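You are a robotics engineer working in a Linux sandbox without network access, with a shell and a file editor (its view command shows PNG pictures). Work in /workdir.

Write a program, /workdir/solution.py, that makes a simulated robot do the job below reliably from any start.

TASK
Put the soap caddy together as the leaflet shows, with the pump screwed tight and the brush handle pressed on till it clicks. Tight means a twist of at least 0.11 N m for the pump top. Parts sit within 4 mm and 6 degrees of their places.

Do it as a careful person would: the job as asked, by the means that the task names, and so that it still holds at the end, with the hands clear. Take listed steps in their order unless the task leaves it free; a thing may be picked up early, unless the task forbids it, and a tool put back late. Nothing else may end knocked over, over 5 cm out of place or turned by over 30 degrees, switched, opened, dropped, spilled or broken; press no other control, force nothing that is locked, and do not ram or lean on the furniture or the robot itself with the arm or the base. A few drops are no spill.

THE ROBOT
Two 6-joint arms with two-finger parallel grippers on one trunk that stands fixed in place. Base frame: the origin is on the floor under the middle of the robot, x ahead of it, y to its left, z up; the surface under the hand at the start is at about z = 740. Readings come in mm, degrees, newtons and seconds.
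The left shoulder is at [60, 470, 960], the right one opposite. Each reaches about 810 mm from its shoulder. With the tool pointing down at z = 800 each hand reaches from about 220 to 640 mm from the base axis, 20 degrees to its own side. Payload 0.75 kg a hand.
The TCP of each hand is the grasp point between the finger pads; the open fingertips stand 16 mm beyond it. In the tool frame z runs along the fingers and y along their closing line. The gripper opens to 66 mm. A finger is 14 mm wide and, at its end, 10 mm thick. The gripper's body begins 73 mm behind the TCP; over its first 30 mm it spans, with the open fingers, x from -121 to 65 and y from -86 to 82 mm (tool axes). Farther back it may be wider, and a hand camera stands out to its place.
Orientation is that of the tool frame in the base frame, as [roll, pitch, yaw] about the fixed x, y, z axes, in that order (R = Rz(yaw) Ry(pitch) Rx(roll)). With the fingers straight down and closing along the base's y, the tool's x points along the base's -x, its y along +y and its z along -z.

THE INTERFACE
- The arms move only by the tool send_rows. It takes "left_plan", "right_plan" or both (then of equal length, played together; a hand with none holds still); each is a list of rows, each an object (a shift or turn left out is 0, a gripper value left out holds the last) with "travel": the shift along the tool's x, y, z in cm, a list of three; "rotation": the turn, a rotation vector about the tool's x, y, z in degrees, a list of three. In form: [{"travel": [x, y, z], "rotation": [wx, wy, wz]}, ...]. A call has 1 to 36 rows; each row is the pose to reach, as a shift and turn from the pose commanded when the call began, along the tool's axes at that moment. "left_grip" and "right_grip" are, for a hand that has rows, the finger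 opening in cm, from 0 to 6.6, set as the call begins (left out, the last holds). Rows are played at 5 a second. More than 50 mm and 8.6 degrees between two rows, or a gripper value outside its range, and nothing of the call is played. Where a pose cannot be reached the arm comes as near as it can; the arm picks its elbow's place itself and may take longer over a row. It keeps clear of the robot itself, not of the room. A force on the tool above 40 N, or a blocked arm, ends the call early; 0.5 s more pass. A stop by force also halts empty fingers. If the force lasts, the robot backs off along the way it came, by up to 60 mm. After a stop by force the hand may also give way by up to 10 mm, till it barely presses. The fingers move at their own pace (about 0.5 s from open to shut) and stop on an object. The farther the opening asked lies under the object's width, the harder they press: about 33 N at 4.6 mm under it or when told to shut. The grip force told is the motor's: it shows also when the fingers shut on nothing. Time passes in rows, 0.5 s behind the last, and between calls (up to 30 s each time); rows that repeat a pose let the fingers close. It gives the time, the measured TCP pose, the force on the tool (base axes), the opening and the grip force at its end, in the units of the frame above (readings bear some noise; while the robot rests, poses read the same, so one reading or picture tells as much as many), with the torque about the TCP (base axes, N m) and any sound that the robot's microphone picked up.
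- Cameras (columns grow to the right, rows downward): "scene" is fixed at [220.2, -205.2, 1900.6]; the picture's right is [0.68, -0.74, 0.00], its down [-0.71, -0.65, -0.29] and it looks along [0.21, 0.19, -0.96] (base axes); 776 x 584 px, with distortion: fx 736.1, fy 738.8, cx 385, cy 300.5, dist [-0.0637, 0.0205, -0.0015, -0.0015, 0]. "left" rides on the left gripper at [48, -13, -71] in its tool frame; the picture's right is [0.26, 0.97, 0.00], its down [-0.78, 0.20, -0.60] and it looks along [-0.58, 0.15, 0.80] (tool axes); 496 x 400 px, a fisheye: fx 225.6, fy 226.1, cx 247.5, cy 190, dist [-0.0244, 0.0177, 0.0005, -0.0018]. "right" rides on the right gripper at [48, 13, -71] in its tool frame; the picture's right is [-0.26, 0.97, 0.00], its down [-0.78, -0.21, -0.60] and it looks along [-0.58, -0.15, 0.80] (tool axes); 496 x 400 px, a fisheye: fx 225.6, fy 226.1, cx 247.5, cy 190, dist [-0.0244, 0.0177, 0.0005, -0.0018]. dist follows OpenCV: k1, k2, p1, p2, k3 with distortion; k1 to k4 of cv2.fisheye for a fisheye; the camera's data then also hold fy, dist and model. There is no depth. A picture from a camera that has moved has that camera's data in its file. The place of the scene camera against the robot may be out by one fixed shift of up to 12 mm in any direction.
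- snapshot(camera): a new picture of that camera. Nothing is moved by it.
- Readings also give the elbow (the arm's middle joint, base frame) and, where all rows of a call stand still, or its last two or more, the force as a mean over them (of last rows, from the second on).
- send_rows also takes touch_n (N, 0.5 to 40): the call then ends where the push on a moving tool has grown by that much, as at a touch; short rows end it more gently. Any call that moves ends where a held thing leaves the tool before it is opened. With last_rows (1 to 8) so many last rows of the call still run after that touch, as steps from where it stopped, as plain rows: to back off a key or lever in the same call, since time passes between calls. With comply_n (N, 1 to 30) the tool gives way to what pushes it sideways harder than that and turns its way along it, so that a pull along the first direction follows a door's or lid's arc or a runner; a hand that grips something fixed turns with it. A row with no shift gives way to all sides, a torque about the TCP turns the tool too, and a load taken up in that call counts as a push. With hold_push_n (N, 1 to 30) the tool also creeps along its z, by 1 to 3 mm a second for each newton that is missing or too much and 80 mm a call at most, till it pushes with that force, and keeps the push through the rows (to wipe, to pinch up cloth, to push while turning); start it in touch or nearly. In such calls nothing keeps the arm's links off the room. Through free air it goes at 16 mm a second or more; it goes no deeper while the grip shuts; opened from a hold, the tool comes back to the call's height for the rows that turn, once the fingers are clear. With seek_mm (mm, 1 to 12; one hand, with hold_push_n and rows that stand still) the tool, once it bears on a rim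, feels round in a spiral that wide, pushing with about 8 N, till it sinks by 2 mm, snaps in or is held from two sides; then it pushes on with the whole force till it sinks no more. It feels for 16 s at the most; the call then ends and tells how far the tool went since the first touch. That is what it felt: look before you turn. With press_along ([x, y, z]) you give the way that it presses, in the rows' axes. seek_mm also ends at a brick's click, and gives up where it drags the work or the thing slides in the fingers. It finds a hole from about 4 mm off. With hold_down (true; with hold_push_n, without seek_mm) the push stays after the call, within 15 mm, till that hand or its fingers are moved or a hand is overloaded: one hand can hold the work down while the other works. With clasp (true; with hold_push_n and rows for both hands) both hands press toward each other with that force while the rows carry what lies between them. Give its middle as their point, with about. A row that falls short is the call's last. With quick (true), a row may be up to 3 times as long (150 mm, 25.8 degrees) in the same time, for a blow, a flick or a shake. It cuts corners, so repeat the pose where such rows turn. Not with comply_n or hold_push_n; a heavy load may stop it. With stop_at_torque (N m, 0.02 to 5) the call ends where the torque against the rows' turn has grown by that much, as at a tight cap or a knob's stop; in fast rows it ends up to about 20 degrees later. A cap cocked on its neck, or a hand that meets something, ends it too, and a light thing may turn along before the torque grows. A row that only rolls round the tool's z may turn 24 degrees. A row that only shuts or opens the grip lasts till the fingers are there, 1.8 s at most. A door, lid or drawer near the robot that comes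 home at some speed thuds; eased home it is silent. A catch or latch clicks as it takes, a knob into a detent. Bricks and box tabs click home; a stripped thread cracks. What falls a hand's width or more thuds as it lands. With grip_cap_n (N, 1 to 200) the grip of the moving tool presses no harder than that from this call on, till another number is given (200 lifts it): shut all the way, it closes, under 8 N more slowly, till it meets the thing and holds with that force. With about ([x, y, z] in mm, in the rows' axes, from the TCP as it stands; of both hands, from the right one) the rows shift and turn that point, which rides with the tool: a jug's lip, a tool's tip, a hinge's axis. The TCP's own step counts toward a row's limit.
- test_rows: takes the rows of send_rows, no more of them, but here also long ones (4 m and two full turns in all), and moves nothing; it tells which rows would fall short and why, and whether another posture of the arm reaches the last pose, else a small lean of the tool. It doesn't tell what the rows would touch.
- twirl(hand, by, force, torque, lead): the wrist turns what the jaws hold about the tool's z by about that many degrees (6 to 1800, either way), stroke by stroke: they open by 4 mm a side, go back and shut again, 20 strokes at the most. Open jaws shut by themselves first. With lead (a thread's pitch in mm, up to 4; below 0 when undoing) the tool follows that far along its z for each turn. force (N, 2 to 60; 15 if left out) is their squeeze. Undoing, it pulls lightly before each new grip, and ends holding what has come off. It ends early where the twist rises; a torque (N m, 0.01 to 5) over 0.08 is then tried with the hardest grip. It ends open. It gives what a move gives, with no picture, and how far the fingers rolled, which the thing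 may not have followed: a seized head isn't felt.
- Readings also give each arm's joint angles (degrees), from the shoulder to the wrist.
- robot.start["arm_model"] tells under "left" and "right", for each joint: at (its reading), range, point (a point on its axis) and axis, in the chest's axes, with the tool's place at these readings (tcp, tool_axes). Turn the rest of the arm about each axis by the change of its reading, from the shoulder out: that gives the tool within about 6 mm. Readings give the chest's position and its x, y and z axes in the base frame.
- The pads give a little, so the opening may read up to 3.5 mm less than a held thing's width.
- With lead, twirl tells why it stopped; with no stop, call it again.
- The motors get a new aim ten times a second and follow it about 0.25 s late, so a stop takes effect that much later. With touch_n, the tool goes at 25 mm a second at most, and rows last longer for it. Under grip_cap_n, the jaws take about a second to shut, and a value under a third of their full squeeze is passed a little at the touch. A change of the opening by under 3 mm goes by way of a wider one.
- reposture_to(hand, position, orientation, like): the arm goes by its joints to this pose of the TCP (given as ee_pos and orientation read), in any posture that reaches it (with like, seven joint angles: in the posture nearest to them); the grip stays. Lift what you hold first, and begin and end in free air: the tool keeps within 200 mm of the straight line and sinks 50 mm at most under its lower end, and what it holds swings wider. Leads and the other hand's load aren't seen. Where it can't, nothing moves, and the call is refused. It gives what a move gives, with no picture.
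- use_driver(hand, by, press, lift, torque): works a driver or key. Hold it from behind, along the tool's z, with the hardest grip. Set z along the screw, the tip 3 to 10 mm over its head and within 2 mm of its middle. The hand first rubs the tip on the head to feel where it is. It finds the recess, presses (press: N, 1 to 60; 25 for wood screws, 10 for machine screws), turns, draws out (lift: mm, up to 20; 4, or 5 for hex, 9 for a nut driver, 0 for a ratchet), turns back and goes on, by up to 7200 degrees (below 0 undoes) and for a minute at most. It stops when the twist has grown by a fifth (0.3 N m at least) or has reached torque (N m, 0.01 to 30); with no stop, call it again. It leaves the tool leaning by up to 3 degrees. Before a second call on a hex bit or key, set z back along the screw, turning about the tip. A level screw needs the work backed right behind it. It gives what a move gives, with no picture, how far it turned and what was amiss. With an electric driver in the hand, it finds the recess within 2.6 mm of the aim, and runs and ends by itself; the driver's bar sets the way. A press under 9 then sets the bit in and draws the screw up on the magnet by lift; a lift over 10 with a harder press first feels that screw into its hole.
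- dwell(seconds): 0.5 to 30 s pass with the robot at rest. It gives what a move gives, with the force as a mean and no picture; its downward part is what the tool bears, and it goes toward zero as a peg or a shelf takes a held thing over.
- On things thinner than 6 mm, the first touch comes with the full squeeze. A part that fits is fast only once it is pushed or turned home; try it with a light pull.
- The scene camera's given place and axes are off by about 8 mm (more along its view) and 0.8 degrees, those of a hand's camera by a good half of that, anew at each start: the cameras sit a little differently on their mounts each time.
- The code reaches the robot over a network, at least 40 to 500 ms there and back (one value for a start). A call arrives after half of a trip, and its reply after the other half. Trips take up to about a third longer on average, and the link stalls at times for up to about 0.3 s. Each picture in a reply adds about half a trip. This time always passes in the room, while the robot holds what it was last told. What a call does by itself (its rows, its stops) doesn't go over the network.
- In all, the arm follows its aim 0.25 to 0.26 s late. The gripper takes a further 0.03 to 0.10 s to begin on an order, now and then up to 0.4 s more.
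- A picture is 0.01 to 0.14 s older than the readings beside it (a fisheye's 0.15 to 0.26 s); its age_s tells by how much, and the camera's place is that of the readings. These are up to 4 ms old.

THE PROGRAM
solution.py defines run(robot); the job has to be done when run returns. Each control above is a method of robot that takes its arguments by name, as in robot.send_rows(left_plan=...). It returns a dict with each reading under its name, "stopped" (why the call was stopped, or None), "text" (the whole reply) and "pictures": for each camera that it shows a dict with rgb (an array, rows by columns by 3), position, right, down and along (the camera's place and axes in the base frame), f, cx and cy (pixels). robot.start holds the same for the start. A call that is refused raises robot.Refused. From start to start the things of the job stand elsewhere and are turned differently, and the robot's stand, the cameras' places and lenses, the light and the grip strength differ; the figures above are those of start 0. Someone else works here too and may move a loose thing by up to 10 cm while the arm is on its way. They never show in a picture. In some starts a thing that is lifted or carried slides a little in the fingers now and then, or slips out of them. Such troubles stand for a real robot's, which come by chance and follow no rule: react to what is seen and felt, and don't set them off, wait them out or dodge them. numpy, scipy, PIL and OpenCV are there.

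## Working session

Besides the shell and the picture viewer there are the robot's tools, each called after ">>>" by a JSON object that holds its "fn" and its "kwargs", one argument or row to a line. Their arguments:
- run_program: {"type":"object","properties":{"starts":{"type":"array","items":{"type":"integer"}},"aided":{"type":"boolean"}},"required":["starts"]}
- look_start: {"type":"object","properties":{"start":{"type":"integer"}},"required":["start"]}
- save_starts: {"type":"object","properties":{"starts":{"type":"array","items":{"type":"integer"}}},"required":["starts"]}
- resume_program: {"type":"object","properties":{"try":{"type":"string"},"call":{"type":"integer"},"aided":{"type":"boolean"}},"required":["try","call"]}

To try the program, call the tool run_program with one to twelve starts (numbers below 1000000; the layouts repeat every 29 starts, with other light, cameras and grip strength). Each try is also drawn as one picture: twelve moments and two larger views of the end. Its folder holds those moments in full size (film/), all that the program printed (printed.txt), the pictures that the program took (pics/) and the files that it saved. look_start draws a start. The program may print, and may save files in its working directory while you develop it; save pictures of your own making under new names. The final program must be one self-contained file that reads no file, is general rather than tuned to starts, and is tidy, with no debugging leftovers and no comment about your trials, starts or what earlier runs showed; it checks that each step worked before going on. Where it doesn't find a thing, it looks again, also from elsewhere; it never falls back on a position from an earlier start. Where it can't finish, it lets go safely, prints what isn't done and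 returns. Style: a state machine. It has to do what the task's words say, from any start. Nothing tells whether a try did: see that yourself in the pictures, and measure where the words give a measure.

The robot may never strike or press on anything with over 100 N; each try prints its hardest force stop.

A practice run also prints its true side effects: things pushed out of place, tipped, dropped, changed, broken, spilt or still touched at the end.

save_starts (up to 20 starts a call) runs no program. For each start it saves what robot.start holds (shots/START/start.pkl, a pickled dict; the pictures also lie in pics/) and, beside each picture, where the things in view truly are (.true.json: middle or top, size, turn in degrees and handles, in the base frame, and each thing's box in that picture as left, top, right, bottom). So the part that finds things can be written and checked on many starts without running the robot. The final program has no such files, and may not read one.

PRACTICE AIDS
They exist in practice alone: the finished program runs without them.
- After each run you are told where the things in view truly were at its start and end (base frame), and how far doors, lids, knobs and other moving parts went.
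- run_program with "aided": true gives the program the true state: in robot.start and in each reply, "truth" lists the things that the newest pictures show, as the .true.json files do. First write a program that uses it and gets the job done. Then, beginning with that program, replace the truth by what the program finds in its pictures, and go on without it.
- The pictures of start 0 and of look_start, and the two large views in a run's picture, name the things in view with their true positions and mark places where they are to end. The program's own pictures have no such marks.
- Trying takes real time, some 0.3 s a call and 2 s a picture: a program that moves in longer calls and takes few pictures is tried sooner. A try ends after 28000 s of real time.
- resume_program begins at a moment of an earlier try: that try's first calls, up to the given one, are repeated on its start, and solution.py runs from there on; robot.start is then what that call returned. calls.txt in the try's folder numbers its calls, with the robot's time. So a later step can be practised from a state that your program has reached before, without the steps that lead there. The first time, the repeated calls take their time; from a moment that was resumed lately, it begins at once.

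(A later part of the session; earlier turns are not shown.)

```bash
cd /workdir; cat src/a_geo.py src/b_shape.py
```

```text
"""Assembles the soap caddy with two arms.

One estimate (World) holds the pose of every part and the errors of the arms and cameras; each picture
refines it by fitting the parts' edges. The job itself is the state machine in Job.
Lengths are in mm, angles in degrees, poses are 4 x 4 matrices.
"""
import functools
import heapq
import itertools
from typing import NamedTuple

import cv2
import numpy as np
from scipy.ndimage import gaussian_filter
from scipy.spatial import ConvexHull
from scipy.spatial.transform import Rotation

TABLE = 740.0
HANDS = ("left", "right")
I3, I4 = np.eye(3), np.eye(4)
UP = np.array([0.0, 0.0, 1.0])
DOWN = np.diag([-1.0, 1.0, -1.0])


# ---------------------------------------------------------------- geometry

def rot(axis, angle):
    c, s = np.cos(np.radians(angle)), np.sin(np.radians(angle))
    i, j = (axis + 1) % 3, (axis + 2) % 3
    R = np.eye(3)
    R[i, i], R[i, j], R[j, i], R[j, j] = c, -s, s, c
    return R


def rot_x(angle):
    return rot(0, angle)


def rot_y(angle):
    return rot(1, angle)


def rot_z(angle):
    return rot(2, angle)


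def from_vector(w):
    return cv2.Rodrigues(np.radians(np.asarray(w, float)))[0]


def to_vector(R):
    return Rotation.from_matrix(R).as_rotvec(degrees=True)


def pose(p=(0, 0, 0), R=I3):
    M = np.eye(4)
    M[:3, :3], M[:3, 3] = R, p
    return M


def inv(M):
    return pose(-M[:3, :3].T @ M[:3, 3], M[:3, :3].T)


def apply(M, P):
    return np.asarray(P, float) @ M[:3, :3].T + M[:3, 3]


def nudge(d):
    """The pose of a shift and a rotation vector (six numbers)."""
    return pose(d[:3], from_vector(d[3:]))


def between(A, B):
    """The six numbers that lead from pose A to pose B, in A's axes."""
    D = inv(A) @ B
    return np.r_[D[:3, 3], to_vector(D[:3, :3])]


def shifted(M, v):
    return pose(M[:3, 3] + v, M[:3, :3])


def norm(v):
    return np.linalg.norm(v, axis=-1)


def unit(v):
    return v / (norm(v)[..., None] + 1e-12)


def angle_of(a, b):
    return np.degrees(np.arccos(np.clip(unit(a) @ unit(b), -1, 1)))


def heading(v):
    return np.degrees(np.arctan2(v[1], v[0]))


def both_ways(limit, step):
    return np.arange(-limit, limit + 1, step)


def wrapped(angle, period=360):
    return (angle + period / 2) % period - period / 2


def aligning(a, b):
    """The shortest rotation that takes direction a to direction b."""
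    return from_vector(unit(np.cross(a, b)) * angle_of(a, b))


def project(cam, P):
    """Pixels of points given in the camera's frame."""
    x, y, z, k = P[..., 0], P[..., 1], P[..., 2], cam["dist"]
    if cam["model"] == "fisheye":
        r = np.hypot(x, y) + 1e-9
        t = np.arctan2(r, z)
        s = t * (1 + t**2 * (k[0] + t**2 * (k[1] + t**2 * (k[2] + t**2 * k[3])))) / r
        u, v = x * s, y * s
    else:
        x, y = x / z, y / z
        r2 = x * x + y * y
        s = 1 + r2 * (k[0] + r2 * (k[1] + r2 * k[4]))
        u = x * s + 2 * k[2] * x * y + k[3] * (r2 + 2 * x * x)
        v = y * s + k[2] * (r2 + 2 * y * y) + 2 * k[3] * x * y
    return np.stack([cam["f"] * u + cam["cx"], cam["fy"] * v + cam["cy"]], -1)


# ---------------------------------------------------------------- the arms' kinematics

SHOULDER_READ = {"left": np.array([60.0, 470.0, 960.0]), "right": np.array([60.0, -470.0, 960.0])}  # as the readings have them
SHOULDER = dict(SHOULDER_READ)  # where they truly are, as far as is known; the World keeps this up to date
JOINT_SIGN = {"left": np.array([-1.0, 1, 1, -1, 1, -1]), "right": np.ones(6)}
UPPER, UPPER_BEND, FOREARM, HAND = 305.85, 11.227, 300.0, 199.7
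JOINT_MIN = np.array([-170.0, -100, 25, -168, -100, -166])
JOINT_MAX = np.array([170.0, 68, 168, 168, 122, 166])


def arm_links(hand, q):
    """The elbow, the wrist and the tool's pose at joint angles q."""
    base = rot_z(q[0])
    fore = base @ rot_y(q[1] + q[2])
    R = fore @ rot_z(q[3]) @ rot_y(q[4]) @ rot_z(q[5])
    elbow = SHOULDER[hand] + UPPER * (base @ rot_y(q[1] + UPPER_BEND))[:, 2]
    wrist = elbow + FOREARM * fore[:, 2]
    return elbow, wrist, pose(wrist + HAND * R[:, 2], R)


def forward(hand, q):
    return arm_links(hand, q)[2]


def inverse(hand, M, near=None):
    """Joint angles for a tool pose, with the wrist in the posture nearest to near; None if it is too far."""
    w = M[:3, 3] - HAND * M[:3, 2] - SHOULDER[hand]
    d = norm(w)
    if not 40 < d < UPPER + FOREARM - 0.01:
        return None
    bend = np.degrees(np.arccos((d * d - UPPER**2 - FOREARM**2) / (2 * UPPER * FOREARM)))
    lift = np.degrees(np.arccos((UPPER**2 + d * d - FOREARM**2) / (2 * UPPER * d)))
    q = [heading(w), np.degrees(np.arccos(w[2] / d)) - lift - UPPER_BEND, bend + UPPER_BEND]
    W = (rot_z(q[0]) @ rot_y(q[1] + q[2])).T @ M[:3, :3]
    wrist = np.array([heading(W[:, 2]), np.degrees(np.arccos(np.clip(W[2, 2], -1, 1))), heading(W[2] * [-1, 1, 0])])
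    options = wrist, wrapped(wrist * [1, -1, 1] + [180, 0, 180])
    if near is None:
        return np.r_[q, options[int(abs(wrist[0]) > 90)]]
    return np.r_[q, min((near[3:] + wrapped(v - near[3:]) for v in options), key=lambda v: norm(v - near[3:]))]


def jacobian(hand, q, point):
    """The shift of a point that rides with the tool, and the tool's turn, for a degree of each joint (base axes)."""
    elbow, wrist, M = arm_links(hand, q)
    across, fore = rot_z(q[0])[:, 1], rot_z(q[0]) @ rot_y(q[1] + q[2]) @ rot_z(q[3])
    axes = np.array([UP, across, across, fore[:, 2], fore[:, 1], M[:3, 2]])
    pivots = np.array([SHOULDER[hand], SHOULDER[hand], elbow, wrist, wrist, wrist])
    return np.c_[np.radians(np.cross(axes, point - pivots)), axes].T

from a_geo import *
# ---------------------------------------------------------------- shapes

GROUND, CREAM, BAMBOO, GREEN, BROWN, ORANGE, RED, WOOD, BRISTLE, STEEL, BLACK, WHITE, ROBOT = range(13)


class Shape:
    """A thing as convex solids, with the edges that a camera can find on it and the extra berth that it is given."""

    def __init__(self, berth=0.0):
        self.solids, self.edges, self.outlines, self.berth = [], [], [], berth

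    def solid(self, material, corners):
        corners = np.array(corners, float)
        planes = ConvexHull(corners).equations
        planes = planes[np.unique(np.round(planes, 3), axis=0, return_index=True)[1]]
        middle = (corners.min(0) + corners.max(0)) / 2
        self.solids.append((material, corners, planes, middle, norm(corners - middle).max()))

    def line(self, a, b, step=5.0):
        a, b = np.array(a, float), np.array(b, float)
        n = max(1, round(norm(b - a) / step))
        self.edges += [np.r_[a + (i + 0.5) / n * (b - a), (b - a) / n, 0] for i in range(n)]

    def box(self, material, a, b, step=5.0):
        corners = np.array(list(itertools.product(*zip(a, b))), float)
        self.solid(material, corners)
        for i, bit in itertools.product(range(8), (1, 2, 4)):
            if step and not i & bit:
                self.line(corners[i], corners[i | bit], step)

    def circle(self, r, z, M=I4, smooth=False):
        """A round edge; a smooth one shows only where it is part of the outline."""
        n = int(12 + 0.8 * r)
        for a in np.arange(n) * 2 * np.pi / n:
            along = np.array([-np.sin(a), np.cos(a), 0]) * 2 * np.pi * r / n
            self.edges.append(np.r_[apply(M, [r * np.cos(a), r * np.sin(a), z]), M[:3, :3] @ along, smooth])

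    def turned(self, material, profile, M=I4, step=4.0):
        """A convex body of revolution about M's z through the profile's (radius, height) pairs."""
        a = np.arange(20) * np.pi / 10
        self.solid(material, apply(M, np.vstack([np.c_[r * np.cos(a), r * np.sin(a), z + 0 * a] for r, z in profile])))
        for (r0, z0), (r1, z1) in zip(profile, profile[1:]):
            length = np.hypot(r1 - r0, z1 - z0)
            n = max(1, round(length / step)) if step else 0
            for f in (np.arange(n) + 0.5) / max(n, 1):
                self.outlines.append(np.r_[M[:3].T.ravel(), r0 + f * (r1 - r0), z0 + f * (z1 - z0), (r1 - r0) / (z1 - z0), length / n])

    def done(self):
        self.edges, self.outlines = np.reshape(self.edges, (-1, 7)), np.reshape(self.outlines, (-1, 16))
        self.corners = np.vstack([s[1] for s in self.solids])
        self.low, self.high = self.corners.min(0), self.corners.max(0)
        self.middle = (self.low + self.high) / 2
        self.radius = norm(self.corners - self.middle).max()
        self.planes = np.vstack([s[2] for s in self.solids])
        self.firsts = np.cumsum([0] + [len(s[2]) for s in self.solids[:-1]])
        return self

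    def points(self):
        """Points along the edges of the solids, the farther apart the wider the berth."""
        step, points = 3.5 + self.berth, [self.corners]
        for _, corners, *_ in self.solids:
            hull = ConvexHull(corners)
            for face, (simplex, neighbours) in enumerate(zip(hull.simplices, hull.neighbors)):
                for i, other in enumerate(neighbours):
                    if other > face and hull.equations[face, :3] @ hull.equations[other, :3] < 0.9999:
                        a, b = corners[np.delete(simplex, i)]
                        points.append(np.linspace(a, b, 2 + int(norm(b - a) / step)))
        points = np.vstack(points)
        return points[np.unique(np.round(points / (0.7 * step)), axis=0, return_index=True)[1]]

    def skin(self):
        """Points just under the surface, each followed by its material."""
        random, points = np.random.default_rng(0), []
        hulls = [ConvexHull(s[1]) for s in self.solids]
        total = sum(hull.area**0.7 for hull in hulls)
        for (material, corners, *_), hull in zip(self.solids, hulls):
            faces = corners[hull.simplices]
            area = norm(np.cross(faces[:, 1] - faces[:, 0], faces[:, 2] - faces[:, 0]))
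            k = random.choice(len(faces), int(240 * hull.area**0.7 / total), p=area / area.sum())
            on = np.einsum("nk,nkj->nj", random.dirichlet([0.6] * 3, len(k)), faces[k])
            points.append(np.c_[on - hull.equations[k, :3], np.full(len(k), material)])
        return np.vstack(points)

    def samples(self, eye):
        """Points on the edges and on the round outlines seen from eye, the stretch each stands for, and which are smooth."""
        points, stretches = [self.edges[:, :3]], [self.edges[:, 3:6]]
        axes, origin = self.outlines[:, :9].reshape(-1, 3, 3), self.outlines[:, 9:12]
        r, z, slope, length = self.outlines[:, 12:].T
        c = np.einsum("nij,nj->ni", axes, eye - origin)
        cos = (r - slope * (z - c[:, 2])) / (np.hypot(c[:, 0], c[:, 1]) + 1e-9)
        there = np.abs(cos) < 0.97
        for side in (-1, 1):
            a = np.arctan2(c[:, 1], c[:, 0]) + side * np.arccos(np.clip(cos, -1, 1))
            point = np.c_[r * np.cos(a), r * np.sin(a), z]
            along = unit(np.c_[slope * np.cos(a), slope * np.sin(a), 1 + 0 * a]) * length[:, None]
            points.append((np.einsum("nij,ni->nj", axes, point) + origin)[there])
            stretches.append(np.einsum("nij,ni->nj", axes, along)[there])
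        points = np.vstack(points)
        return points, np.vstack(stretches), np.r_[self.edges[:, 6], np.zeros(len(points) - len(self.edges))] > 0

    def cast(self, eye, rays):
        """How far unit rays from eye go till they meet the shape, and the material there. Solids of GROUND don't show."""
        far, what = np.full(len(rays), np.inf), np.zeros(len(rays), int)
        for material, _, planes, middle, radius in (s for s in self.solids if s[0] != GROUND):
            v = middle - eye
            k = np.flatnonzero(v @ v - np.maximum(rays @ v, 0) ** 2 < radius**2)
            rate = rays[k] @ planes[:, :3].T
            t = -(planes[:, :3] @ eye + planes[:, 3]) / np.where(rate == 0, 1e-12, rate)
            enter, leave = np.where(rate < 0, t, 0).max(1), np.where(rate >= 0, t, np.inf).min(1)
            hit = (enter < leave) & (enter < far[k])
            far[k[hit]], what[k[hit]] = enter[hit], material
        return far, what

    def distances(self, points):
        """A lower bound of each point's distance from the shape, below zero inside."""
        return np.maximum.reduceat(self.planes[:, :3] @ points.T + self.planes[:, 3:], self.firsts).min(0)

    def gap(self, points, limit):
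        """The least of those distances, and limit at the most."""
        return self.distances(points[(np.abs(points - self.middle) < self.high - self.middle + limit).all(1)]).min(initial=limit)


def clearance(moving, fixed, limit):
    """The least gap between two lists of things, less their berths, and limit at the most."""
    centres = np.array([apply(M, shape.middle) for shape, M in fixed])
    sizes = np.array([shape.radius + shape.berth for shape, _ in fixed])
    for shape, M in moving:
        for i in np.flatnonzero(norm(centres - apply(M, shape.middle)) < sizes + shape.radius + shape.berth + limit):
            thing, D = fixed[i][0], inv(fixed[i][1]) @ M
            berth = shape.berth + thing.berth
            if (np.abs(apply(D, shape.middle) - thing.middle) < thing.high - thing.middle + shape.radius + berth + limit).all():
                limit = thing.gap(apply(D, shape.points), limit + berth) - berth
                limit = shape.gap(apply(inv(D), thing.points), limit + berth) - berth
    return limit


SIDES = (-1, 1)
CELL_Y, DISH_FLOOR, SOCKET_X, SOCKET_Y, SOCKET_TOP = -13.9, 10.0, 80.2, 37.2, 36.0
SLOT_X, CELL_X, RAIL_BAR = 41.1, 70.6, 135.2


def dish_shape():
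    s = Shape()
    s.box(CREAM, (-113, -52, 0), (113, 52, 8))
    for u in SIDES:
        s.box(CREAM, (u * 101.2, CELL_Y - 35.5, 8), (u * 108.1, CELL_Y + 35.5, 26.9), 0)
        for x, y in ((101.2, 30.2), (108.1, 35.5)):
            s.line((u * x, CELL_Y - y, 26.9), (u * x, CELL_Y + y, 26.9))
            for v in SIDES:
                s.line((u * 23.3, CELL_Y + v * y, 26.9), (u * x, CELL_Y + v * y, 26.9))
                s.line((u * 23.3, CELL_Y + v * y, 8), (u * 23.3, CELL_Y + v * y, 26.9))
        for v in SIDES:
            s.box(CREAM, (u * 23.3, CELL_Y + v * 30.2, 8), (u * 108.1, CELL_Y + v * 35.5, 26.9), 0)
        socket = pose((u * SOCKET_X, SOCKET_Y, 0))
        s.turned(CREAM, [(10.4, 8), (10.4, SOCKET_TOP)], socket)
        s.circle(10.4, SOCKET_TOP, socket)
        s.circle(6.2, SOCKET_TOP, socket)
    return s.done()


def grid_shape():
    s = Shape()
    s.box(BAMBOO, (-100, -28.9, 0), (100, 28.9, 8))
    return s.done()


def frame_shape():
    s = Shape()
    for u in SIDES:
        s.box(GREEN, (-100, u * 26.3, 0), (100, u * 28.9, 60), 0)
        s.box(GREEN, (u * 97.5, -28.9, 0), (u * 100, 28.9, 60), 0)
        for z, (x, y) in itertools.product((0, 60), ((100, 28.9), (97.5, 26.3))):
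            s.line((-x, u * y, z), (x, u * y, z))
            s.line((u * x, -y, z), (u * x, y, z))
        for v in SIDES:
            s.line((u * 100, v * 28.9, 0), (u * 100, v * 28.9, 60))
            for w in SIDES:
                s.box(GREEN, (u * SLOT_X + w * 3.3, v * 22.8, 0), (u * SLOT_X + w * 5.7, v * 26.3, 59.2), 0)
                s.line((u * SLOT_X + w * 3.3, v * 22.8, 59.2), (u * SLOT_X + w * 3.3, v * 26.3, 59.2))
    return s.done()


def partition_shape():
    s = Shape()
    s.box(BAMBOO, (-2.5, -25.5, 0), (2.5, 25.5, 74), 4)
    return s.done()


STAND_SLOTS = (pose((-50.1, 0, 8)), pose((-5.0, 0, 8)))


def stand_shape():
    s = Shape()
    s.box(BROWN, (-70, -30, 0), (70, 30, 7.7))
    post = pose((46.3, 0, 0))
    s.turned(BROWN, [(10.5, 7.7), (10.5, 82)], post)
    s.circle(10.5, 82, post)
    s.circle(4.6, 82, post)
    for slot, u in itertools.product(STAND_SLOTS, SIDES):
        s.box(BROWN, (slot[0, 3] + u * 3.3, -28, 7.7), (slot[0, 3] + u * 9.8, 28, 26), 0)
        s.line((slot[0, 3] + u * 9.8, -28, 26), (slot[0, 3] + u * 9.8, 28, 26))
    return s.done()


def bottle_shape():
    s = Shape()
    s.turned(ORANGE, [(24.3, 0), (24.3, 83), (12.6, 93.6)])
    s.turned(ORANGE, [(10.8, 93.6), (10.8, 110)])
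    for r, z in ((24.3, 0), (10.8, 110), (8.3, 110)):
        s.circle(r, z)
    s.circle(24.3, 83, smooth=True)
    return s.done()


def head_shape():
    s = Shape()
    s.turned(BRISTLE, [(20.5, 0), (20.5, 21)], step=0)
    s.turned(WOOD, [(23.85, 21), (23.85, 30.1)])
    s.turned(STEEL, [(4.6, 30.1), (4.6, 42)])
    for r, z in ((23.85, 21), (23.85, 30.1), (4.6, 42)):
        s.circle(r, z)
    return s.done()


def handle_shape():
    s = Shape()
    s.turned(RED, [(13.5, 0), (13.5, 8), (12.9, 16), (12.1, 23)])
    s.turned(RED, [(12.1, 23), (15.3, 30), (19.4, 36), (19.8, 42), (19.8, 48), (15.8, 53), (9.2, 55)], step=2)
    s.circle(13.5, 0)
    for r, z in ((19.4, 36), (19.8, 48), (15.8, 53), (9.2, 55)):
        s.circle(r, z, smooth=True)
    return s.done()


def rail_shape():
    s = Shape()
    bar = pose((0, 0, RAIL_BAR), rot_y(90))
    s.turned(WOOD, [(9, -56), (9, 56)], bar)
    for u in SIDES:
        leg = pose((u * SOCKET_X, 0, 0))
        s.turned(STEEL, [(3.8, 0), (3.8, RAIL_BAR - 12)], leg)
        s.turned(STEEL, [(3.8, u * 56), (3.8, u * 68)], bar)
        s.turned(STEEL, [(4, -9), (4, 9)], pose((u * 75.5, 0, RAIL_BAR - 4.7), rot_y(-45 * u)), 0)
        s.circle(3.8, 0, leg)
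        s.circle(9, u * 56, bar)
    return s.done()


def with_nozzle(s):
    s.box(BLACK, (-3.7, -35.3, 94), (3.7, -10, 100.3), 4)
    return s.done()


def pump_body():
    s = Shape()
    s.turned(WHITE, [(2.5, 0), (2.5, 57.4)])
    s.turned(BLACK, [(14.75, 57.4), (14.75, 75)])
    s.turned(STEEL, [(4.6, 75), (4.6, 89.9)])
    s.turned(BLACK, [(10.6, 89.9), (10.6, 100.3)])
    for r, z in ((2.5, 0), (14.75, 57.4), (14.75, 75), (10.6, 89.9), (10.6, 100.3)):
        s.circle(r, z)
    return s


def leaflet_shape():
    s = Shape(berth=6)
    corners = [(-210, 0, 2.5), (210, 0, 2.5), (210, 147, 263.5), (-210, 147, 263.5)]
    s.solid(CREAM, corners + [(x, y + 3, z) for x, y, z in corners])
    for a, b in zip(corners, corners[1:] + corners[:1]):
        s.line(a, b, 12)
    drawings = {GREEN: ([(18, 238), (30, 246), (79, 229), (69, 206), (18, 222)], [(-62, 52), (5, 38), (-4, 24), (-62, 40)],
                        [(3, 145), (68, 122), (59, 108), (3, 122)]),
                BAMBOO: ([(100, 22), (150, 22), (150, 51), (100, 51)], [(-90, 234), (-81, 242), (-19, 220), (-27, 211)]),
                RED: ([(158, 27), (178, 27), (178, 47), (158, 47)],)}
    for material, outlines in drawings.items():
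        for outline in outlines:
            s.solid(material, [(x, 0.491 * up - proud, 2.5 + 0.871 * up) for x, up in outline for proud in (0, 1)])
    return s.done()


SHAPES = {"leaflet": leaflet_shape(), "dish": dish_shape(), "grid": grid_shape(), "frame": frame_shape(),
          "stand": stand_shape(), "partition 1": partition_shape(), "partition 2": partition_shape(), "bottle": bottle_shape(),
          "head": head_shape(), "handle": handle_shape(), "rail": rail_shape(), "pump": with_nozzle(pump_body())}
NOZZLE, PUMP_BODY = with_nozzle(Shape()), pump_body().done()
```

```bash
cd /workdir; cat src/c_hand.py src/d_view.py
```

```text
from b_shape import *
FINGER_TIP = np.array([(8.4, 0.7, 17.2), (-1.4, 0.1, 15.8), (-1.4, 2, 15.8)])
FINGER_WINDOW = np.array([(0.2, 2.8, -6.2), (-11.2, 5.7, -39.9)])
FINGER_KNEE = np.array([(19.3, 23.55, -36), (19.3, 5.6, -36), (-19.75, 5.2, -36), (-19.75, 22, -36)])
FINGER_ROOT = np.array([(x, y, z) for x, z in ((26, -55), (-25.5, -55), (21, -74), (-21, -74)) for y in (6.8, 27)])


@functools.lru_cache(maxsize=None)
def finger_shape(opening):
    s = Shape()
    for u in SIDES:
        tip, knee, root, window = ((p + [0, opening / 2, 0]) * [1, u, 1] for p in (FINGER_TIP, FINGER_KNEE, FINGER_ROOT, FINGER_WINDOW))
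        s.solid(ROBOT, np.r_[tip, knee])
        s.solid(ROBOT, np.r_[knee, root])
        s.box(GROUND, (-7.3, u * opening / 2, -12), (7.3, u * (opening / 2 + 9.5), 16.5), 0)
        s.line(0.75 * tip[0] + 0.25 * tip[1], 0.25 * tip[0] + 0.75 * tip[1], 1.5)
        s.line(0.97 * tip[1] + 0.03 * knee[2], knee[2], 2)
        s.line(0.3 * tip[0] + 0.7 * knee[0], 0.96 * tip[0] + 0.04 * knee[0], 2)
        s.line(*window, 2)
    return s.done()


def body_shape(side):
    """The gripper behind its fingers, with the lens on that side."""
    s = Shape(berth=5)
    s.box(ROBOT, (-21, -84, -104), (19, 84, -73), 0)
    s.box(ROBOT, (-38, -42, -116), (32, 42, -80), 0)
    s.box(ROBOT, (-121, -24, -152), (-68, 24, -96), 0)
    s.box(ROBOT, (-68, -22, -142), (-30, 22, -112), 0)
    s.box(ROBOT, (32, 0, -100), (65, 27 * side, -71), 0)
    s.turned(ROBOT, [(36, -HAND - 20), (36, -116)], step=0)
    return s.done()


def link_shape():
    s = Shape(berth=15)
    s.turned(ROBOT, [(38, -20), (38, 320)], step=0)
    return s.done()


BODY, LINK = {"left": body_shape(-1), "right": body_shape(1)}, link_shape()


def arm_things(hand, q, opening):
    """Shape and pose of an arm's fingers, gripper, forearm and upper arm."""
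    elbow, wrist, M = arm_links(hand, q)
    links = [(LINK, pose(a, rot_z(q[0]) @ rot_y(pitch))) for a, pitch in ((elbow, q[1] + q[2]), (SHOULDER[hand], q[1] + UPPER_BEND))]
    return [(finger_shape(round(4 * opening) / 4), M), (BODY[hand], M)] + links
from c_hand import *
# ---------------------------------------------------------------- pictures

# hue, its spread, then the ranges of saturation and of brightness against the mat's
COLOURS = {BAMBOO: (38, 9, 0.25, 1.1, 0.08, 9), GREEN: (115, 34, 0.17, 1.1, 0.08, 9), BROWN: (28, 8, 0.42, 1.1, 0.15, 1.7),
           ORANGE: (21, 7.5, 0.48, 1.1, 0.08, 9), RED: (5, 8, 0.35, 1.1, 0.08, 9), WOOD: (32, 8, 0.3, 0.9, 0.08, 9),
           BRISTLE: (42, 14, 0.2, 0.8, 0.2, 9)}
MAT = np.array([112.0, 121.0, 127.0])


def ramp(v, edge, width):
    return np.clip(0.5 + (v - edge) / width, 0, 1)


def likeness(raw, gain):
    """How well each pixel suits each material, from 0 to 1; gain balances the picture on the mat's colour."""
    rgb = raw * gain.astype(np.float32)
    glare, blank = ramp(raw.max(2), 240, 24), ramp(raw.min(2), 232, 24)
    hue, saturation, value = cv2.split(cv2.cvtColor(rgb, cv2.COLOR_RGB2HSV))
    value = value / MAT.max()
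    warmth = np.log((rgb[..., 0] + 8) / (rgb[..., 2] + 8))
    like = {m: ramp(-np.abs(wrapped(hue - h)), -1.4 * dh - 10 * glare, dh) * ramp(saturation, s0 * (1 - 0.4 * glare), 0.12) * ramp(-saturation, -s1, 0.12)
            * ramp(value, v0, 0.15) * ramp(-value, -v1, 0.4) for m, (h, dh, s0, s1, v0, v1) in COLOURS.items()}
    pale = ramp(-saturation, -0.3, 0.12)
    shaded = ramp(warmth, 0.1, 0.08) * ramp(-saturation, -0.42, 0.1) * ramp(-np.abs(hue - 40), -16, 10) * ramp(value, 0.38, 0.15) * ramp(-value, -1, 0.3)
    like[CREAM] = np.maximum(pale * np.maximum(ramp(warmth, 0.04, 0.1) * ramp(value, 0.8, 0.4), blank), shaded)
    like[WHITE] = np.maximum(pale * np.maximum(ramp(warmth, 0.0, 0.1) * ramp(value, 1.1, 0.3), blank), shaded)
    like[STEEL] = pale * np.maximum(ramp(warmth, -0.03, 0.08) * ramp(value, 0.35, 0.3), np.maximum(ramp(value, 1.45, 0.3), blank))
    like[BLACK] = like[ROBOT] = ramp(-value, -0.62, 0.25) * ramp(-saturation * np.maximum(value, 0.3), -0.14, 0.08)
    like[GROUND] = 0 * value
    return np.stack([like[m] for m in range(len(like))], -1).astype(np.float32)


def sampled(image, uv):
    uv = uv.astype(np.float32)
    return cv2.remap(image, uv[..., 0], uv[..., 1], cv2.INTER_LINEAR, borderMode=cv2.BORDER_REPLICATE)


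def in_sight(cam, P, margin=4):
    """Pixels of points in the camera's frame, and which of them the picture covers."""
    uv = project(cam, P)
    height, width = cam["rgb"].shape[:2]
    seen = (P[..., 2] > 0.3 * norm(P)) & (uv > margin).all(-1) & (uv < [width - 1 - margin, height - 1 - margin]).all(-1)
    if cam["model"] == "fisheye":
        seen &= norm(uv - [cam["cx"], cam["cy"]]) < width / 2 - 2 - margin
    return uv, seen


def cast_all(things, eye, rays):
    """How far rays from eye go among things (pairs of shape and pose), and the material that they meet."""
    far, what = np.full(len(rays), np.inf), np.zeros(len(rays), int)
    for shape, M in things:
        v = apply(M, shape.middle) - eye
        k = np.flatnonzero((v @ v - np.maximum(rays @ v, 0) ** 2 < shape.radius**2))
        if len(k):
            f, w = shape.cast(apply(inv(M), eye), rays[k] @ M[:3, :3])
            nearer = f < far[k]
            far[k[nearer]], what[k[nearer]] = f[nearer], w[nearer]
    return far, what


class Edges:
    """The visible edge points of a shape in a picture, each with the picture's edges nearby that might be it."""

    def __init__(self, view, shape, M, things, reach):
        """M is the shape's pose and things are all that can hide it, in the camera's frame."""
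        points, stretches, smooth = shape.samples(inv(M)[:3, 3])
        lever, P, along = points - shape.middle, apply(M, points), stretches @ M[:3, :3].T
        uv, seen = in_sight(view.cam, P)
        seen[seen] = cast_all(things, np.zeros(3), unit(P[seen]))[0] > norm(P[seen]) - 1.5
        lever, P, along, uv, smooth = lever[seen], P[seen], along[seen], uv[seen], smooth[seen]
        rate = np.stack([project(view.cam, P + 0.01 * e) - uv for e in I3], -1) / 0.01
        tangent = np.einsum("nij,nj->ni", rate, along)
        normal = unit(tangent)[:, ::-1] * [-1, 1]
        across = np.einsum("ni,nij->nj", normal, rate)
        pixel = across / norm(across)[:, None] ** 2
        sides = [cast_all(things, np.zeros(3), unit(P + u * 1.5 * pixel)) for u in SIDES]
        keep = (norm(tangent) > 0.5) & ~(smooth & (sides[0][1] == sides[1][1]))
        for far, what in sides:
            keep &= (far > norm(P) - 12) | ((what != ROBOT) & (far > norm(P) - 40))
        push = (across @ M[:3, :3])[keep]
        self.rates = np.c_[push, np.radians(np.cross(lever[keep], push))]
        self.uv, self.normal = uv[keep], normal[keep]
        self.length = np.minimum(norm(tangent[keep]), 12.0)
        self.noise, self.leeway = np.hypot(0.3, 0.12 * norm(push)), np.hypot(0.75, 0.5 * norm(push))
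        self.telling = self.length * np.where(sides[0][1] == sides[1][1], 0.3, 1.0)[keep]
        self.count = len(self.uv)
        if self.count:
            self._find(view, [what[keep] for _, what in sides], reach)

    def _find(self, view, materials, reach):
        d = np.arange(-2 * int(reach) - 6, 2 * int(reach) + 7) / 2
        line = self.uv[:, None] + d[None, :, None] * self.normal[:, None]
        side = (self.normal[:, ::-1] * [-1, 1])[:, None]
        strip = sum(sampled(view.rgb, line + o * side) for o in (-1, 0, 1)) / 3
        step = norm(strip[:, 2:] - strip[:, :-2]) / (strip[:, 1:-1].max(2) + 50)
        before, here, after = step[:, 2:-4], step[:, 3:-3], step[:, 4:-2]
        offset = d[4:-4] + 0.25 * (before - after) / np.minimum(before - 2 * here + after, -1e-6)
        score = ((here > before) & (here >= after)) * here**2 / (here**2 + 0.055**2)
        col, row = np.moveaxis(np.clip(np.rint(line).astype(int), 0, np.array(view.rgb.shape[1::-1]) - 1), -1, 0)
        a, b = (m[:, None] for m in materials)
        low, high = (row[:, :-8], col[:, :-8]), (row[:, 8:], col[:, 8:])
        suits_a = np.where(a == GROUND, 1 - 0.6 * view.like[(*low, b)], view.like[(*low, a)])
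        suits_b = np.where(b == GROUND, 1 - 0.6 * view.like[(*high, a)], view.like[(*high, b)])
        score = score * np.where(a == b, 0.1 + 0.7 * np.maximum(suits_a, suits_b), (0.2 + 0.8 * suits_a) * (0.2 + 0.8 * suits_b))
        best = np.argsort(-score, axis=1)[:, :5]
        self.score = np.take_along_axis(score, best, 1)
        self.offset = np.where(self.score > 0, np.take_along_axis(offset, best, 1), 99)

    def support(self, moves, blur):
        """For each move of the shape (six numbers), how well each candidate edge is met."""
        miss = self.offset - (moves @ self.rates.T)[..., None]
        return self.score * np.exp(-0.5 * (miss / np.hypot(blur, self.noise)[:, None]) ** 2)

    def share(self, move):
        """How much of the edges is met after a move, with leeway for the model's own errors."""
        miss = (self.offset - (self.rates @ move)[:, None]) / self.leeway[:, None]
        return np.minimum((self.score * np.exp(-0.5 * miss**2)).max(1) / 0.25, 1) @ self.telling / self.telling.sum()

    def worth(self, moves, blur):
        return np.log(1 + self.support(moves, blur).max(-1) / 0.15) @ self.length / 12

    def settle(self, moves, mean, spread, blurs, trust):
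        """Slides each move onto the edges under a prior; gives the moves and the information in the edges."""
        prior = np.linalg.inv(spread)
        for blur in blurs:
            met = self.support(moves, blur)
            sharp = met**2
            aim = (sharp * self.offset).sum(-1) / (sharp.sum(-1) + 1e-12)
            weight = met.max(-1) / (met.max(-1) + 0.15) * self.length * trust / (self.noise**2 + 0.25 * blur**2)
            information = np.einsum("kn,ni,nj->kij", weight, self.rates, self.rates)
            moves = np.linalg.solve(information + prior, ((weight * aim) @ self.rates + prior @ mean)[..., None])[..., 0]
        return moves, information


class View:
    """One picture with its colours balanced on the mat."""

    def __init__(self, camera, cam, eye, arms, gain):
        self.camera, self.cam, self.eye, self.arms = camera, cam, eye, arms
        ground = np.stack(np.meshgrid(np.arange(270.0, 620, 6), np.arange(-290.0, 300, 6), [TABLE]), -1).reshape(-1, 3)
        uv, seen = in_sight(cam, apply(inv(eye), ground))
        rgb = cam["rgb"][uv[seen, 1].astype(int), uv[seen, 0].astype(int)] + 1.0
        tint = rgb / rgb.mean(1, keepdims=True) * gain / gain.mean() - MAT / MAT.mean()
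        mat = (norm(tint) < 0.1) & (rgb.mean(1) > 55) & (rgb.mean(1) < 200)
        if mat.sum() > 200:
            cool = tint[:, 0] - tint[:, 2]
            mat &= cool < np.percentile(cool[mat], 25) + 0.06
            gain = MAT / np.median(rgb[mat], axis=0)
        self.gain = gain
        self.rgb = cam["rgb"].astype(np.float32)
        self.like = likeness(cv2.GaussianBlur(self.rgb, (0, 0), 0.6), gain)

    def discount(self, earlier, things):
        """Rules out the pixels that look as they did in an earlier picture of a fixed camera, but for where things lay then."""
        now, then = (cv2.GaussianBlur(view.rgb * view.gain.astype(np.float32), (0, 0), 1) for view in (self, earlier))
        same = ramp(-norm(now - then) / (then.max(2) + 30), -0.12, 0.08)
        covered = np.zeros(same.shape, np.uint8)
        for shape, M in things:
            cv2.fillConvexPoly(covered, cv2.convexHull(project(self.cam, apply(inv(self.eye) @ M, shape.corners)).astype(np.int32)), 1)
        self.like *= (1 - same * (1 - cv2.dilate(covered, np.ones((9, 9)))))[..., None]

    def evidence(self, points, materials, things):
        """How much the picture speaks for (1) or against (-1) each of a part's materials at each point, and which points it shows."""
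        P = apply(inv(self.eye), points)
        uv, seen = in_sight(self.cam, P, 1)
        col, row = np.rint(uv[seen]).astype(int).T
        first, which = np.unique(row // 2 * 1000 + col // 2, return_index=True, return_inverse=True)[1:]
        far, what = (a[which] for a in cast_all(things + self.arms, self.eye[:3, 3], unit(points[seen][first] - self.eye[:3, 3])))
        like = self.like[..., materials][row, col]
        taken = self.like[row, col, what] * (what != ROBOT)
        votes = np.zeros((len(points), len(materials)), np.float32)
        votes[seen] = np.maximum(like, 0.7 * like.max(1, keepdims=True)) * (2 - taken[:, None]) - 1
        seen[seen] = far > norm(P[seen]) - 2
        return votes * seen[:, None], seen

    def outline_match(self, shape, poses, shifts, things):
        """For each pose of a shape and each shift of it, how well its edges lie on the picture's."""
        smooth = cv2.GaussianBlur(self.rgb, (0, 0), 0.8)
        gx, gy = (np.gradient(smooth, axis=k) / (smooth.max(2, keepdims=True) + 50) for k in (1, 0))
        tensor = np.dstack([(gx * gx - gy * gy).sum(2), 2 * (gx * gy).sum(2)]) / ((gx * gx + gy * gy).sum(2, keepdims=True) + 0.025**2)
        tensor, back, scores = cv2.GaussianBlur(tensor, (0, 0), 2), inv(self.eye), []
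        things = [(thing, back @ M) for thing, M in things + self.arms]
        w = np.stack(np.meshgrid(*2 * [np.arange(-60, 61) / 50]), -1).reshape(-1, 2)
        depth = cast_all(things, np.zeros(3), np.c_[unit(w) * np.sin(norm(w))[:, None], np.cos(norm(w))])[0].reshape(121, 121)
        for M in poses:
            M = back @ M
            points, stretches, _ = shape.samples(inv(M)[:3, 3])
            P, along = apply(M, points), stretches @ M[:3, :3].T
            keep = cast_all([(shape, M)], np.zeros(3), unit(P))[0] > norm(P) - 1.5
            if not keep.any():
                scores.append(np.zeros(len(shifts)))
                continue
            P, along = P[keep], along[keep]
            tangent = (project(self.cam, P + 0.01 * along) - project(self.cam, P)) / 0.01
            tx, ty = unit(tangent).T
            P = (P + (shifts @ back[:3, :3].T)[:, None]).astype(np.float32)
            uv, seen = in_sight(self.cam, P)
            w = unit(P[..., :2]) * np.arccos(np.clip(unit(P)[..., 2:], 0.37, 1))
            seen &= depth[tuple(np.rint(60 + 50 * w[..., ::-1]).astype(int).transpose(2, 0, 1))] > norm(P) - 3
            length = np.minimum(norm(tangent), 12.0) * seen
            met = (sampled(tensor, uv) * np.c_[ty * ty - tx * tx, -2 * tx * ty]).sum(2)
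            scores.append((met * length).sum(1) / np.sqrt(length.sum(1) + 100))
        return np.array(scores)

    def search(self, eye, group, blockers, poses, radius, cell=2.0):
        """Slides each of the poses over the table within radius, matching the colours of the group's silhouette.

        The group is a list of shapes with their poses against its first. Gives (score, pose) for each pose.
        """
        main = group[0][0]
        centre = apply(poses[0], main.middle)
        half = int((main.radius * 1.25 + 22) / cell)
        span = np.arange(-half - int(radius / cell), half + int(radius / cell) + 1) * cell
        plane = centre + np.stack(np.meshgrid(span, span, [0.0]), -1)[:, :, 0]
        uv, seen = in_sight(self.cam, apply(inv(eye), plane), 1)
        rays = plane[::3, ::3] - eye[:3, 3]
        far, other = (a.reshape(rays.shape[:2]) for a in cast_all(blockers, eye[:3, 3], unit(rays).reshape(-1, 3)))
        free, other = (a.repeat(3, 0).repeat(3, 1)[:len(span), :len(span)] for a in (far > norm(rays), other))
        like = np.dstack([sampled(self.like[..., m], uv) for m in range(ROBOT + 1)])
        taken = np.take_along_axis(like, other[..., None], 2)[..., 0] * (other != ROBOT)
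        materials = {s[0] for shape, _ in group for s in shape.solids}
        evidence = {m: (2 * like[..., m] * (1 - taken) - 1) * (seen & free) for m in materials}
        found = []
        for M in poses:
            labels = np.zeros((2 * half + 1, 2 * half + 1), np.uint8)
            solids = [(s[0], apply(M @ place, s[1]) - eye[:3, 3]) for shape, place in group for s in shape.solids]
            for material, v in sorted(solids, key=lambda s: -norm(s[1]).max()):
                flat = eye[:2, 3] + v[:, :2] * (centre[2] - eye[2, 3]) / np.minimum(v[:, 2:], -20) - centre[:2]
                cv2.fillConvexPoly(labels, cv2.convexHull(np.rint((flat / cell + half) * 16).astype(np.int32)), material, shift=4)
            score, total = 0, 1e-6
            for m in materials:
                inside = (labels == m).astype(np.float32)
                band = cv2.dilate(inside, np.ones((9, 9))) * (labels == 0)
                weight = np.sqrt(inside.sum())
                template = weight * (inside / (inside.sum() + 1) - band / (band.sum() + 1))
                score, total = score + cv2.matchTemplate(evidence[m], template, cv2.TM_CCORR), total + 2 * weight
            _, best, _, at = cv2.minMaxLoc(score / total)
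            found.append((best, shifted(M, [*((np.array(at) - len(score) // 2) * cell), 0])))
        return sorted(found, key=lambda f: -f[0])
```

```bash
cd /workdir; sed -n 1,280p src/e_world.py
```

```text
from d_view import *
# ---------------------------------------------------------------- the estimate of the world

MOUNT = {"left": pose((48.0, -12.7, -70.0), from_vector((-31.15, -23.96, 72.45))),
         "right": pose((48.0, 12.8, -70.5), from_vector((-25.68, -33.37, 100.82)))}
# Independent causes of error in an arm's six joints and in its shoulder's place. The wrist is off by some degrees,
# but the fingertips only by some millimetres.
ARM_ERRORS = np.r_[[[-1.05, 0, 0, 3.7, 0, 0, 0, -3.7, 0], [0, 0, 0, 0, 2.2, 0, 7.1, 0, 0]], np.diag([0.3, 0.4, 0.45, 0.5, 0.5, 2.8, 2, 2, 2])]
JOINT_PLAY = np.array([0.2, 0.2, 0.25, 0.35, 0.35, 0.35])
PADS = pose(8 * UP)
PICTURE_ERROR = np.diag([0.08, 0.08, 0.08, 0.05, 0.05, 0.05]) ** 2
SURE_FIT, GOOD_FIT, FAIR_FIT = 0.75, 0.66, 0.58  # shares of a part's edges that the picture bears out

# How each part lies on the table: its poses at yaw 0, the yaws worth trying, and the doubt in its height and lean.
FLAT = (0.2, 0.2)
ANY_YAW, HALF_TURN = range(0, 360, 10), range(0, 180, 10)
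RESTS = {"leaflet": ([I4], range(-105, -74, 3), (4.0, 1.5)), "dish": ([I4], ANY_YAW, FLAT), "frame": ([I4], HALF_TURN, FLAT),
         "grid": ([I4], HALF_TURN, FLAT), "stand": ([I4], ANY_YAW, FLAT),
         "bottle": ([I4], [0], FLAT), "handle": ([I4], [0], FLAT), "head": ([I4], [0], FLAT),
         "rail": ([pose((0, 0, 4.0), rot_x(-87.9))], ANY_YAW, (0.7, 0.7)),
         "pump": ([pose((0, 0, 26.0), rot_y(98) @ rot_z(a)) for a in (-13, 193)], ANY_YAW, (5.0, 12.0))}
PARTITIONS = ("partition 1", "partition 2")
RESTS.update(dict.fromkeys(PARTITIONS, ([pose((0, 0, 2.5), rot_y(90 * u)) for u in SIDES], HALF_TURN, FLAT)))
REVERSIBLE = ("grid", "frame", *PARTITIONS)
PLACED = (*REVERSIBLE, "bottle", "pump", "head", "handle", "rail")


def resting(name, rest, xy, yaw):
    """The pose of a part that lies on the table in this way with its middle over xy."""
    M = pose((0, 0, TABLE), rot_z(yaw)) @ rest
    return shifted(M, [*(xy - apply(M, SHAPES[name].middle)[:2]), 0])


def upright(name, M):
    """The same pose, but the right way up if the part is alike at both ends."""
    middle = SHAPES[name].middle
    return M @ pose(middle, rot_x(180)) @ pose(-middle) if M[2, 2] < 0 and name in REVERSIBLE else M


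def unlike(name, A, B):
    """How far the surface of a part at one pose strays from that at another."""
    return SHAPES[name].distances(apply(inv(B) @ A, SHAPES[name].skin[:, :3])).max()


def distinct(name, poses, count):
    """The first so many of a part's poses that differ from each other."""
    found = []
    for M in poses:
        if len(found) < count and all(unlike(name, M, N) > 6 for N in found):
            found.append(M)
    return found


def spun(M, point, angles):
    """Pose M turned about the vertical through a point, by each of the angles."""
    return [pose(point, rot_z(a)) @ shifted(M, -point) for a in angles]


def camera_pose(cam):
    return pose(cam["position"], Rotation.from_matrix(np.column_stack([cam[k] for k in ("right", "down", "along")])).as_matrix())


class World:
    """A Kalman filter over the errors of both arms, of the cameras' mounts and of the parts' poses.

    Each part's pose is kept against its holder: the table (None), a hand or another part.
    """

    def __init__(self, scene):
        keys = ["scene"] + [(hand, k) for hand in HANDS for k in ("joints", "shoulder", "play", "mount")] + list(SHAPES)
        ends = np.cumsum([3 if key[-1] == "shoulder" else 6 for key in keys])
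        self.block = dict(zip(keys, np.split(np.arange(ends[-1]), ends[:-1])))
        self.x, self.P = np.zeros(ends[-1]), np.zeros((ends[-1], ends[-1]))
        self.scene = camera_pose(scene)
        self.base, self.holder, self.q, self.opening, self.lost = {}, {}, {}, {}, []
        self.forget("scene", [8, 8, 12, 0.7, 0.7, 0.7])
        for hand in HANDS:
            k = np.r_[self.block[hand, "joints"], self.block[hand, "shoulder"]]
            self.P[np.ix_(k, k)] = ARM_ERRORS.T @ ARM_ERRORS
            self.forget((hand, "play"), JOINT_PLAY)
            self.forget((hand, "mount"), [3.8, 3.0, 4.5, 0.3, 0.25, 0.3])
        self.gain = {camera: np.ones(3) for camera in ("scene", *HANDS)}
        self.random = np.random.default_rng(0)

    # -- bookkeeping

    @property
    def x(self):
        return self._x

    @x.setter
    def x(self, x):
        self._x = x
        SHOULDER.update({hand: SHOULDER_READ[hand] + x[self.block[hand, "shoulder"]] for hand in HANDS})

    def forget(self, key, sigma):
        k = self.block[key]
        self.x[k], self.P[k], self.P[:, k] = 0, 0, 0
        self.loosen(key, sigma)

    def loosen(self, key, sigma):
        """Adds doubt. A part turns about its middle or, in a hand, about the pads."""
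        J = np.diag(np.array(sigma, float))
        if self.holder.get(key) in HANDS:
            J[:3, 3:] = np.radians(np.cross(J[3:, 3:], apply(inv(PADS) @ self.base[key], SHAPES[key].middle))).T
        self.P[np.ix_(self.block[key], self.block[key])] += J @ J.T

    def put(self, name, M, holder, sigma):
        """Sets a part's pose (given in the base frame); sigma is its doubt along and about the holder's axes."""
        self.base[name], self.holder[name] = M if holder is None else inv(self.where(holder)) @ M, holder
        self.forget(name, sigma)
        self.lost = [n for n in self.lost if n != name]
        for partition, slot in zip(PARTITIONS, STAND_SLOTS):
            if name == "stand" and partition not in self.base:
                self.put(partition, M @ slot, name, [0.5, 1, 0.2, 0.5, 1.5, 1])

    def lose(self, name):
        """Enters a part as lost near where it was last."""
        self.put(name, self.where(name), None, [5] * 6)
        self.lost.append(name)

    def expect(self, name, M, sigma):
        """Takes in that a part lies at a pose in its holder's frame, within sigma."""
        k, middle, now = self.block[name], SHAPES[name].middle, inv(self.where(self.holder[name])) @ self.where(name)
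        gain = self.P[:, k] @ np.linalg.inv(self.P[np.ix_(k, k)] + np.diag(sigma) ** 2)
        self.x = self.x + gain @ np.r_[apply(M, middle) - apply(now, middle), to_vector(M[:3, :3] @ now[:3, :3].T)]
        self.P = self.P - gain @ self.P[k]

    def saved(self):
        return [v.copy() for v in (self.x, self.P, self.base, self.holder, self.lost)]

    def restore(self, saved):
        self.x, self.P, self.base, self.holder, self.lost = (v.copy() for v in saved)

    def swap(self, a, b):
        """Exchanges the names of two like parts."""
        order = np.arange(len(self.x))
        order[self.block[a]], order[self.block[b]] = self.block[b], self.block[a]
        self.x, self.P = self.x[order], self.P[np.ix_(order, order)]
        for table in (self.base, self.holder):
            table[a], table[b] = table[b], table[a]

    def read(self, hand, q, opening):
        """Takes an arm's readings; the play in its joints is known the less the farther they have moved."""
        if hand in self.q:
            moved = np.abs(q - self.q[hand])
            keep = np.exp(-(moved + 0.2 * moved.max()) / 40)
            k = self.block[hand, "play"]
            self.x[k] *= keep
            self.P[k] *= keep[:, None]
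            self.P[:, k] *= keep
            self.loosen((hand, "play"), JOINT_PLAY * np.sqrt(1 - keep**2))
        self.q[hand], self.opening[hand] = q, opening

    def joint_error(self, hand, x=None):
        x = self.x if x is None else x
        return x[self.block[hand, "joints"]] + x[self.block[hand, "play"]]

    def joints(self, hand, x=None):
        """An arm's true joint angles."""
        return self.q[hand] + self.joint_error(hand, x)

    def where(self, name, x=None):
        """The pose of a part or of a hand's tool."""
        x = self.x if x is None else x
        if name in HANDS:
            return shifted(forward(name, self.joints(name, x)), (x - self.x)[self.block[name, "shoulder"]])
        d, M, middle = x[self.block[name]], self.base[name], SHAPES[name].middle
        R = from_vector(d[3:]) @ M[:3, :3]
        M = pose(apply(M, middle) + d[:3] - R @ middle, R)
        return M if self.holder[name] is None else self.where(self.holder[name], x) @ M

    def mount(self, hand, x=None):
        d = (self.x if x is None else x)[self.block[hand, "mount"]]
        return pose(MOUNT[hand][:3, 3] + d[:3], from_vector(d[3:]) @ MOUNT[hand][:3, :3])

    def eye(self, camera, x=None):
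        if camera == "scene":
            return self.scene @ nudge((self.x if x is None else x)[self.block["scene"]])
        return self.where(camera, x) @ self.mount(camera, x)

    def shape(self, name):
        return finger_shape(round(4 * self.opening[name]) / 4) if name in HANDS else SHAPES[name]

    def riders(self, name):
        """All parts that move with this part or hand."""
        direct = [n for n in self.base if self.holder[n] == name]
        return direct + [n for d in direct for n in self.riders(d)]

    def held(self, hand):
        return next(iter(self.riders(hand)), None)

    def root(self, name):
        """The hand, or the part on the table, that carries a part."""
        return self.root(self.holder[name]) if self.holder.get(name) else name

    def known(self):
        """The parts that aren't lost."""
        gone = self.lost + [n for name in self.lost for n in self.riders(name)]
        return [n for n in self.base if n not in gone]

    def parts(self, without=(), x=None):
        """Shape and pose of the parts."""
        return [(SHAPES[n], self.where(n, x)) for n in self.known() if n not in without]

    def arm(self, hand, x=None):
        things = arm_things(hand, self.joints(hand, x), self.opening[hand])
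        return [(shape, shifted(M, (self.where(hand, x) - things[0][1])[:3, 3])) for shape, M in things]

    def scenery(self, camera, without=(), x=None):
        """All that can get into a camera's view."""
        return self.parts(without, x) + self.arms_in_view(camera, x)

    def arms_in_view(self, camera, x=None):
        return [thing for hand in HANDS for thing in self.arm(hand, x)[:1 if hand == camera else 4]]

    def causes(self, name):
        """The blocks of the state that a pose depends on."""
        if name is None:
            return []
        if name in HANDS:
            return [(name, "joints"), (name, "shoulder"), (name, "play")]
        return [name] + (self.causes(self.holder[name]) if name != "scene" else [])

    def linearised(self, function, keys, x):
        """A pose that depends on the state, and its rates of change in its own axes."""
        M, H = function(x), np.zeros((6, len(x)))
        back = inv(M)
        for i in np.concatenate([self.block[k] for k in set(keys)]):
            y = x.copy()
            y[i] += 1e-3
            D = (back @ function(y) - I4) / 1e-3
            H[:, i] = np.r_[D[:3, 3], np.degrees([D[2, 1], D[0, 2], D[1, 0]])]
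        return M, H

    def seen_from(self, camera, name, x):
        """The pose of a thing's middle in a camera's frame, linearised."""
        keys = self.causes(name) + self.causes(camera) + ([(camera, "mount")] if camera in HANDS else [])
        middle = pose(self.shape(name).middle)
        return self.linearised(lambda y: inv(self.eye(camera, y)) @ self.where(name, y) @ middle, keys, x)

    def doubt(self, name, point, other):
        """The covariance of a point of one thing, and of its turn, against another thing, in the first one's axes."""
        keys = self.causes(name) + self.causes(other)
        H = self.linearised(lambda y: inv(self.where(other, y)) @ self.where(name, y) @ pose(point), keys, self.x)[1]
        return H @ self.P @ H.T

    # -- looking

    def view(self, camera, cam):
        view = View(camera, cam, self.eye(camera), self.arms_in_view(camera), self.gain[camera])
        self.gain[camera] = view.gain
        return view

    def edges(self, view, name, x, reach):
        back = inv(self.eye(view.camera, x))
        things = [(shape, back @ M) for shape, M in self.scenery(view.camera, x=x)]
        return Edges(view, self.shape(name), back @ self.where(name, x), things, reach)

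    def fit(self, view, name, guess=None):
        """Fits a thing's edges in a picture, from the estimate or from a guess at its pose.

        Gives the share of its edges that were met, their length in pixels, and the state and covariance that follow.
        """
        x = self.x
        M, H = self.seen_from(view.camera, name, x)
        cloud = H @ self.P @ H.T + PICTURE_ERROR
        if guess is not None:
            aim = inv(self.eye(view.camera)) @ guess @ pose(self.shape(name).middle)
            share = np.linalg.inv(cloud + np.diag([2.0, 2, 2, 3, 3, 3]) ** 2)
            x, cloud = x + self.P @ H.T @ share @ between(M, aim), cloud - cloud @ share @ cloud
        for turn in range(3):
            M, H = self.seen_from(view.camera, name, x)
            spread, mean = H @ self.P @ H.T + PICTURE_ERROR, H @ (self.x - x)
            moves, blurs, reach = np.zeros((1, 6)), (1.0, 0.7, 0.5, 0.4), 4
            if turn == 0:
                rates = self.edges(view, name, x, 1).rates
                if len(rates) < 8:
                    return 0.0, 0.0, self.x, self.P
                wide = np.sqrt(np.percentile(np.einsum("ni,ij,nj->n", rates, cloud, rates), 80))
```

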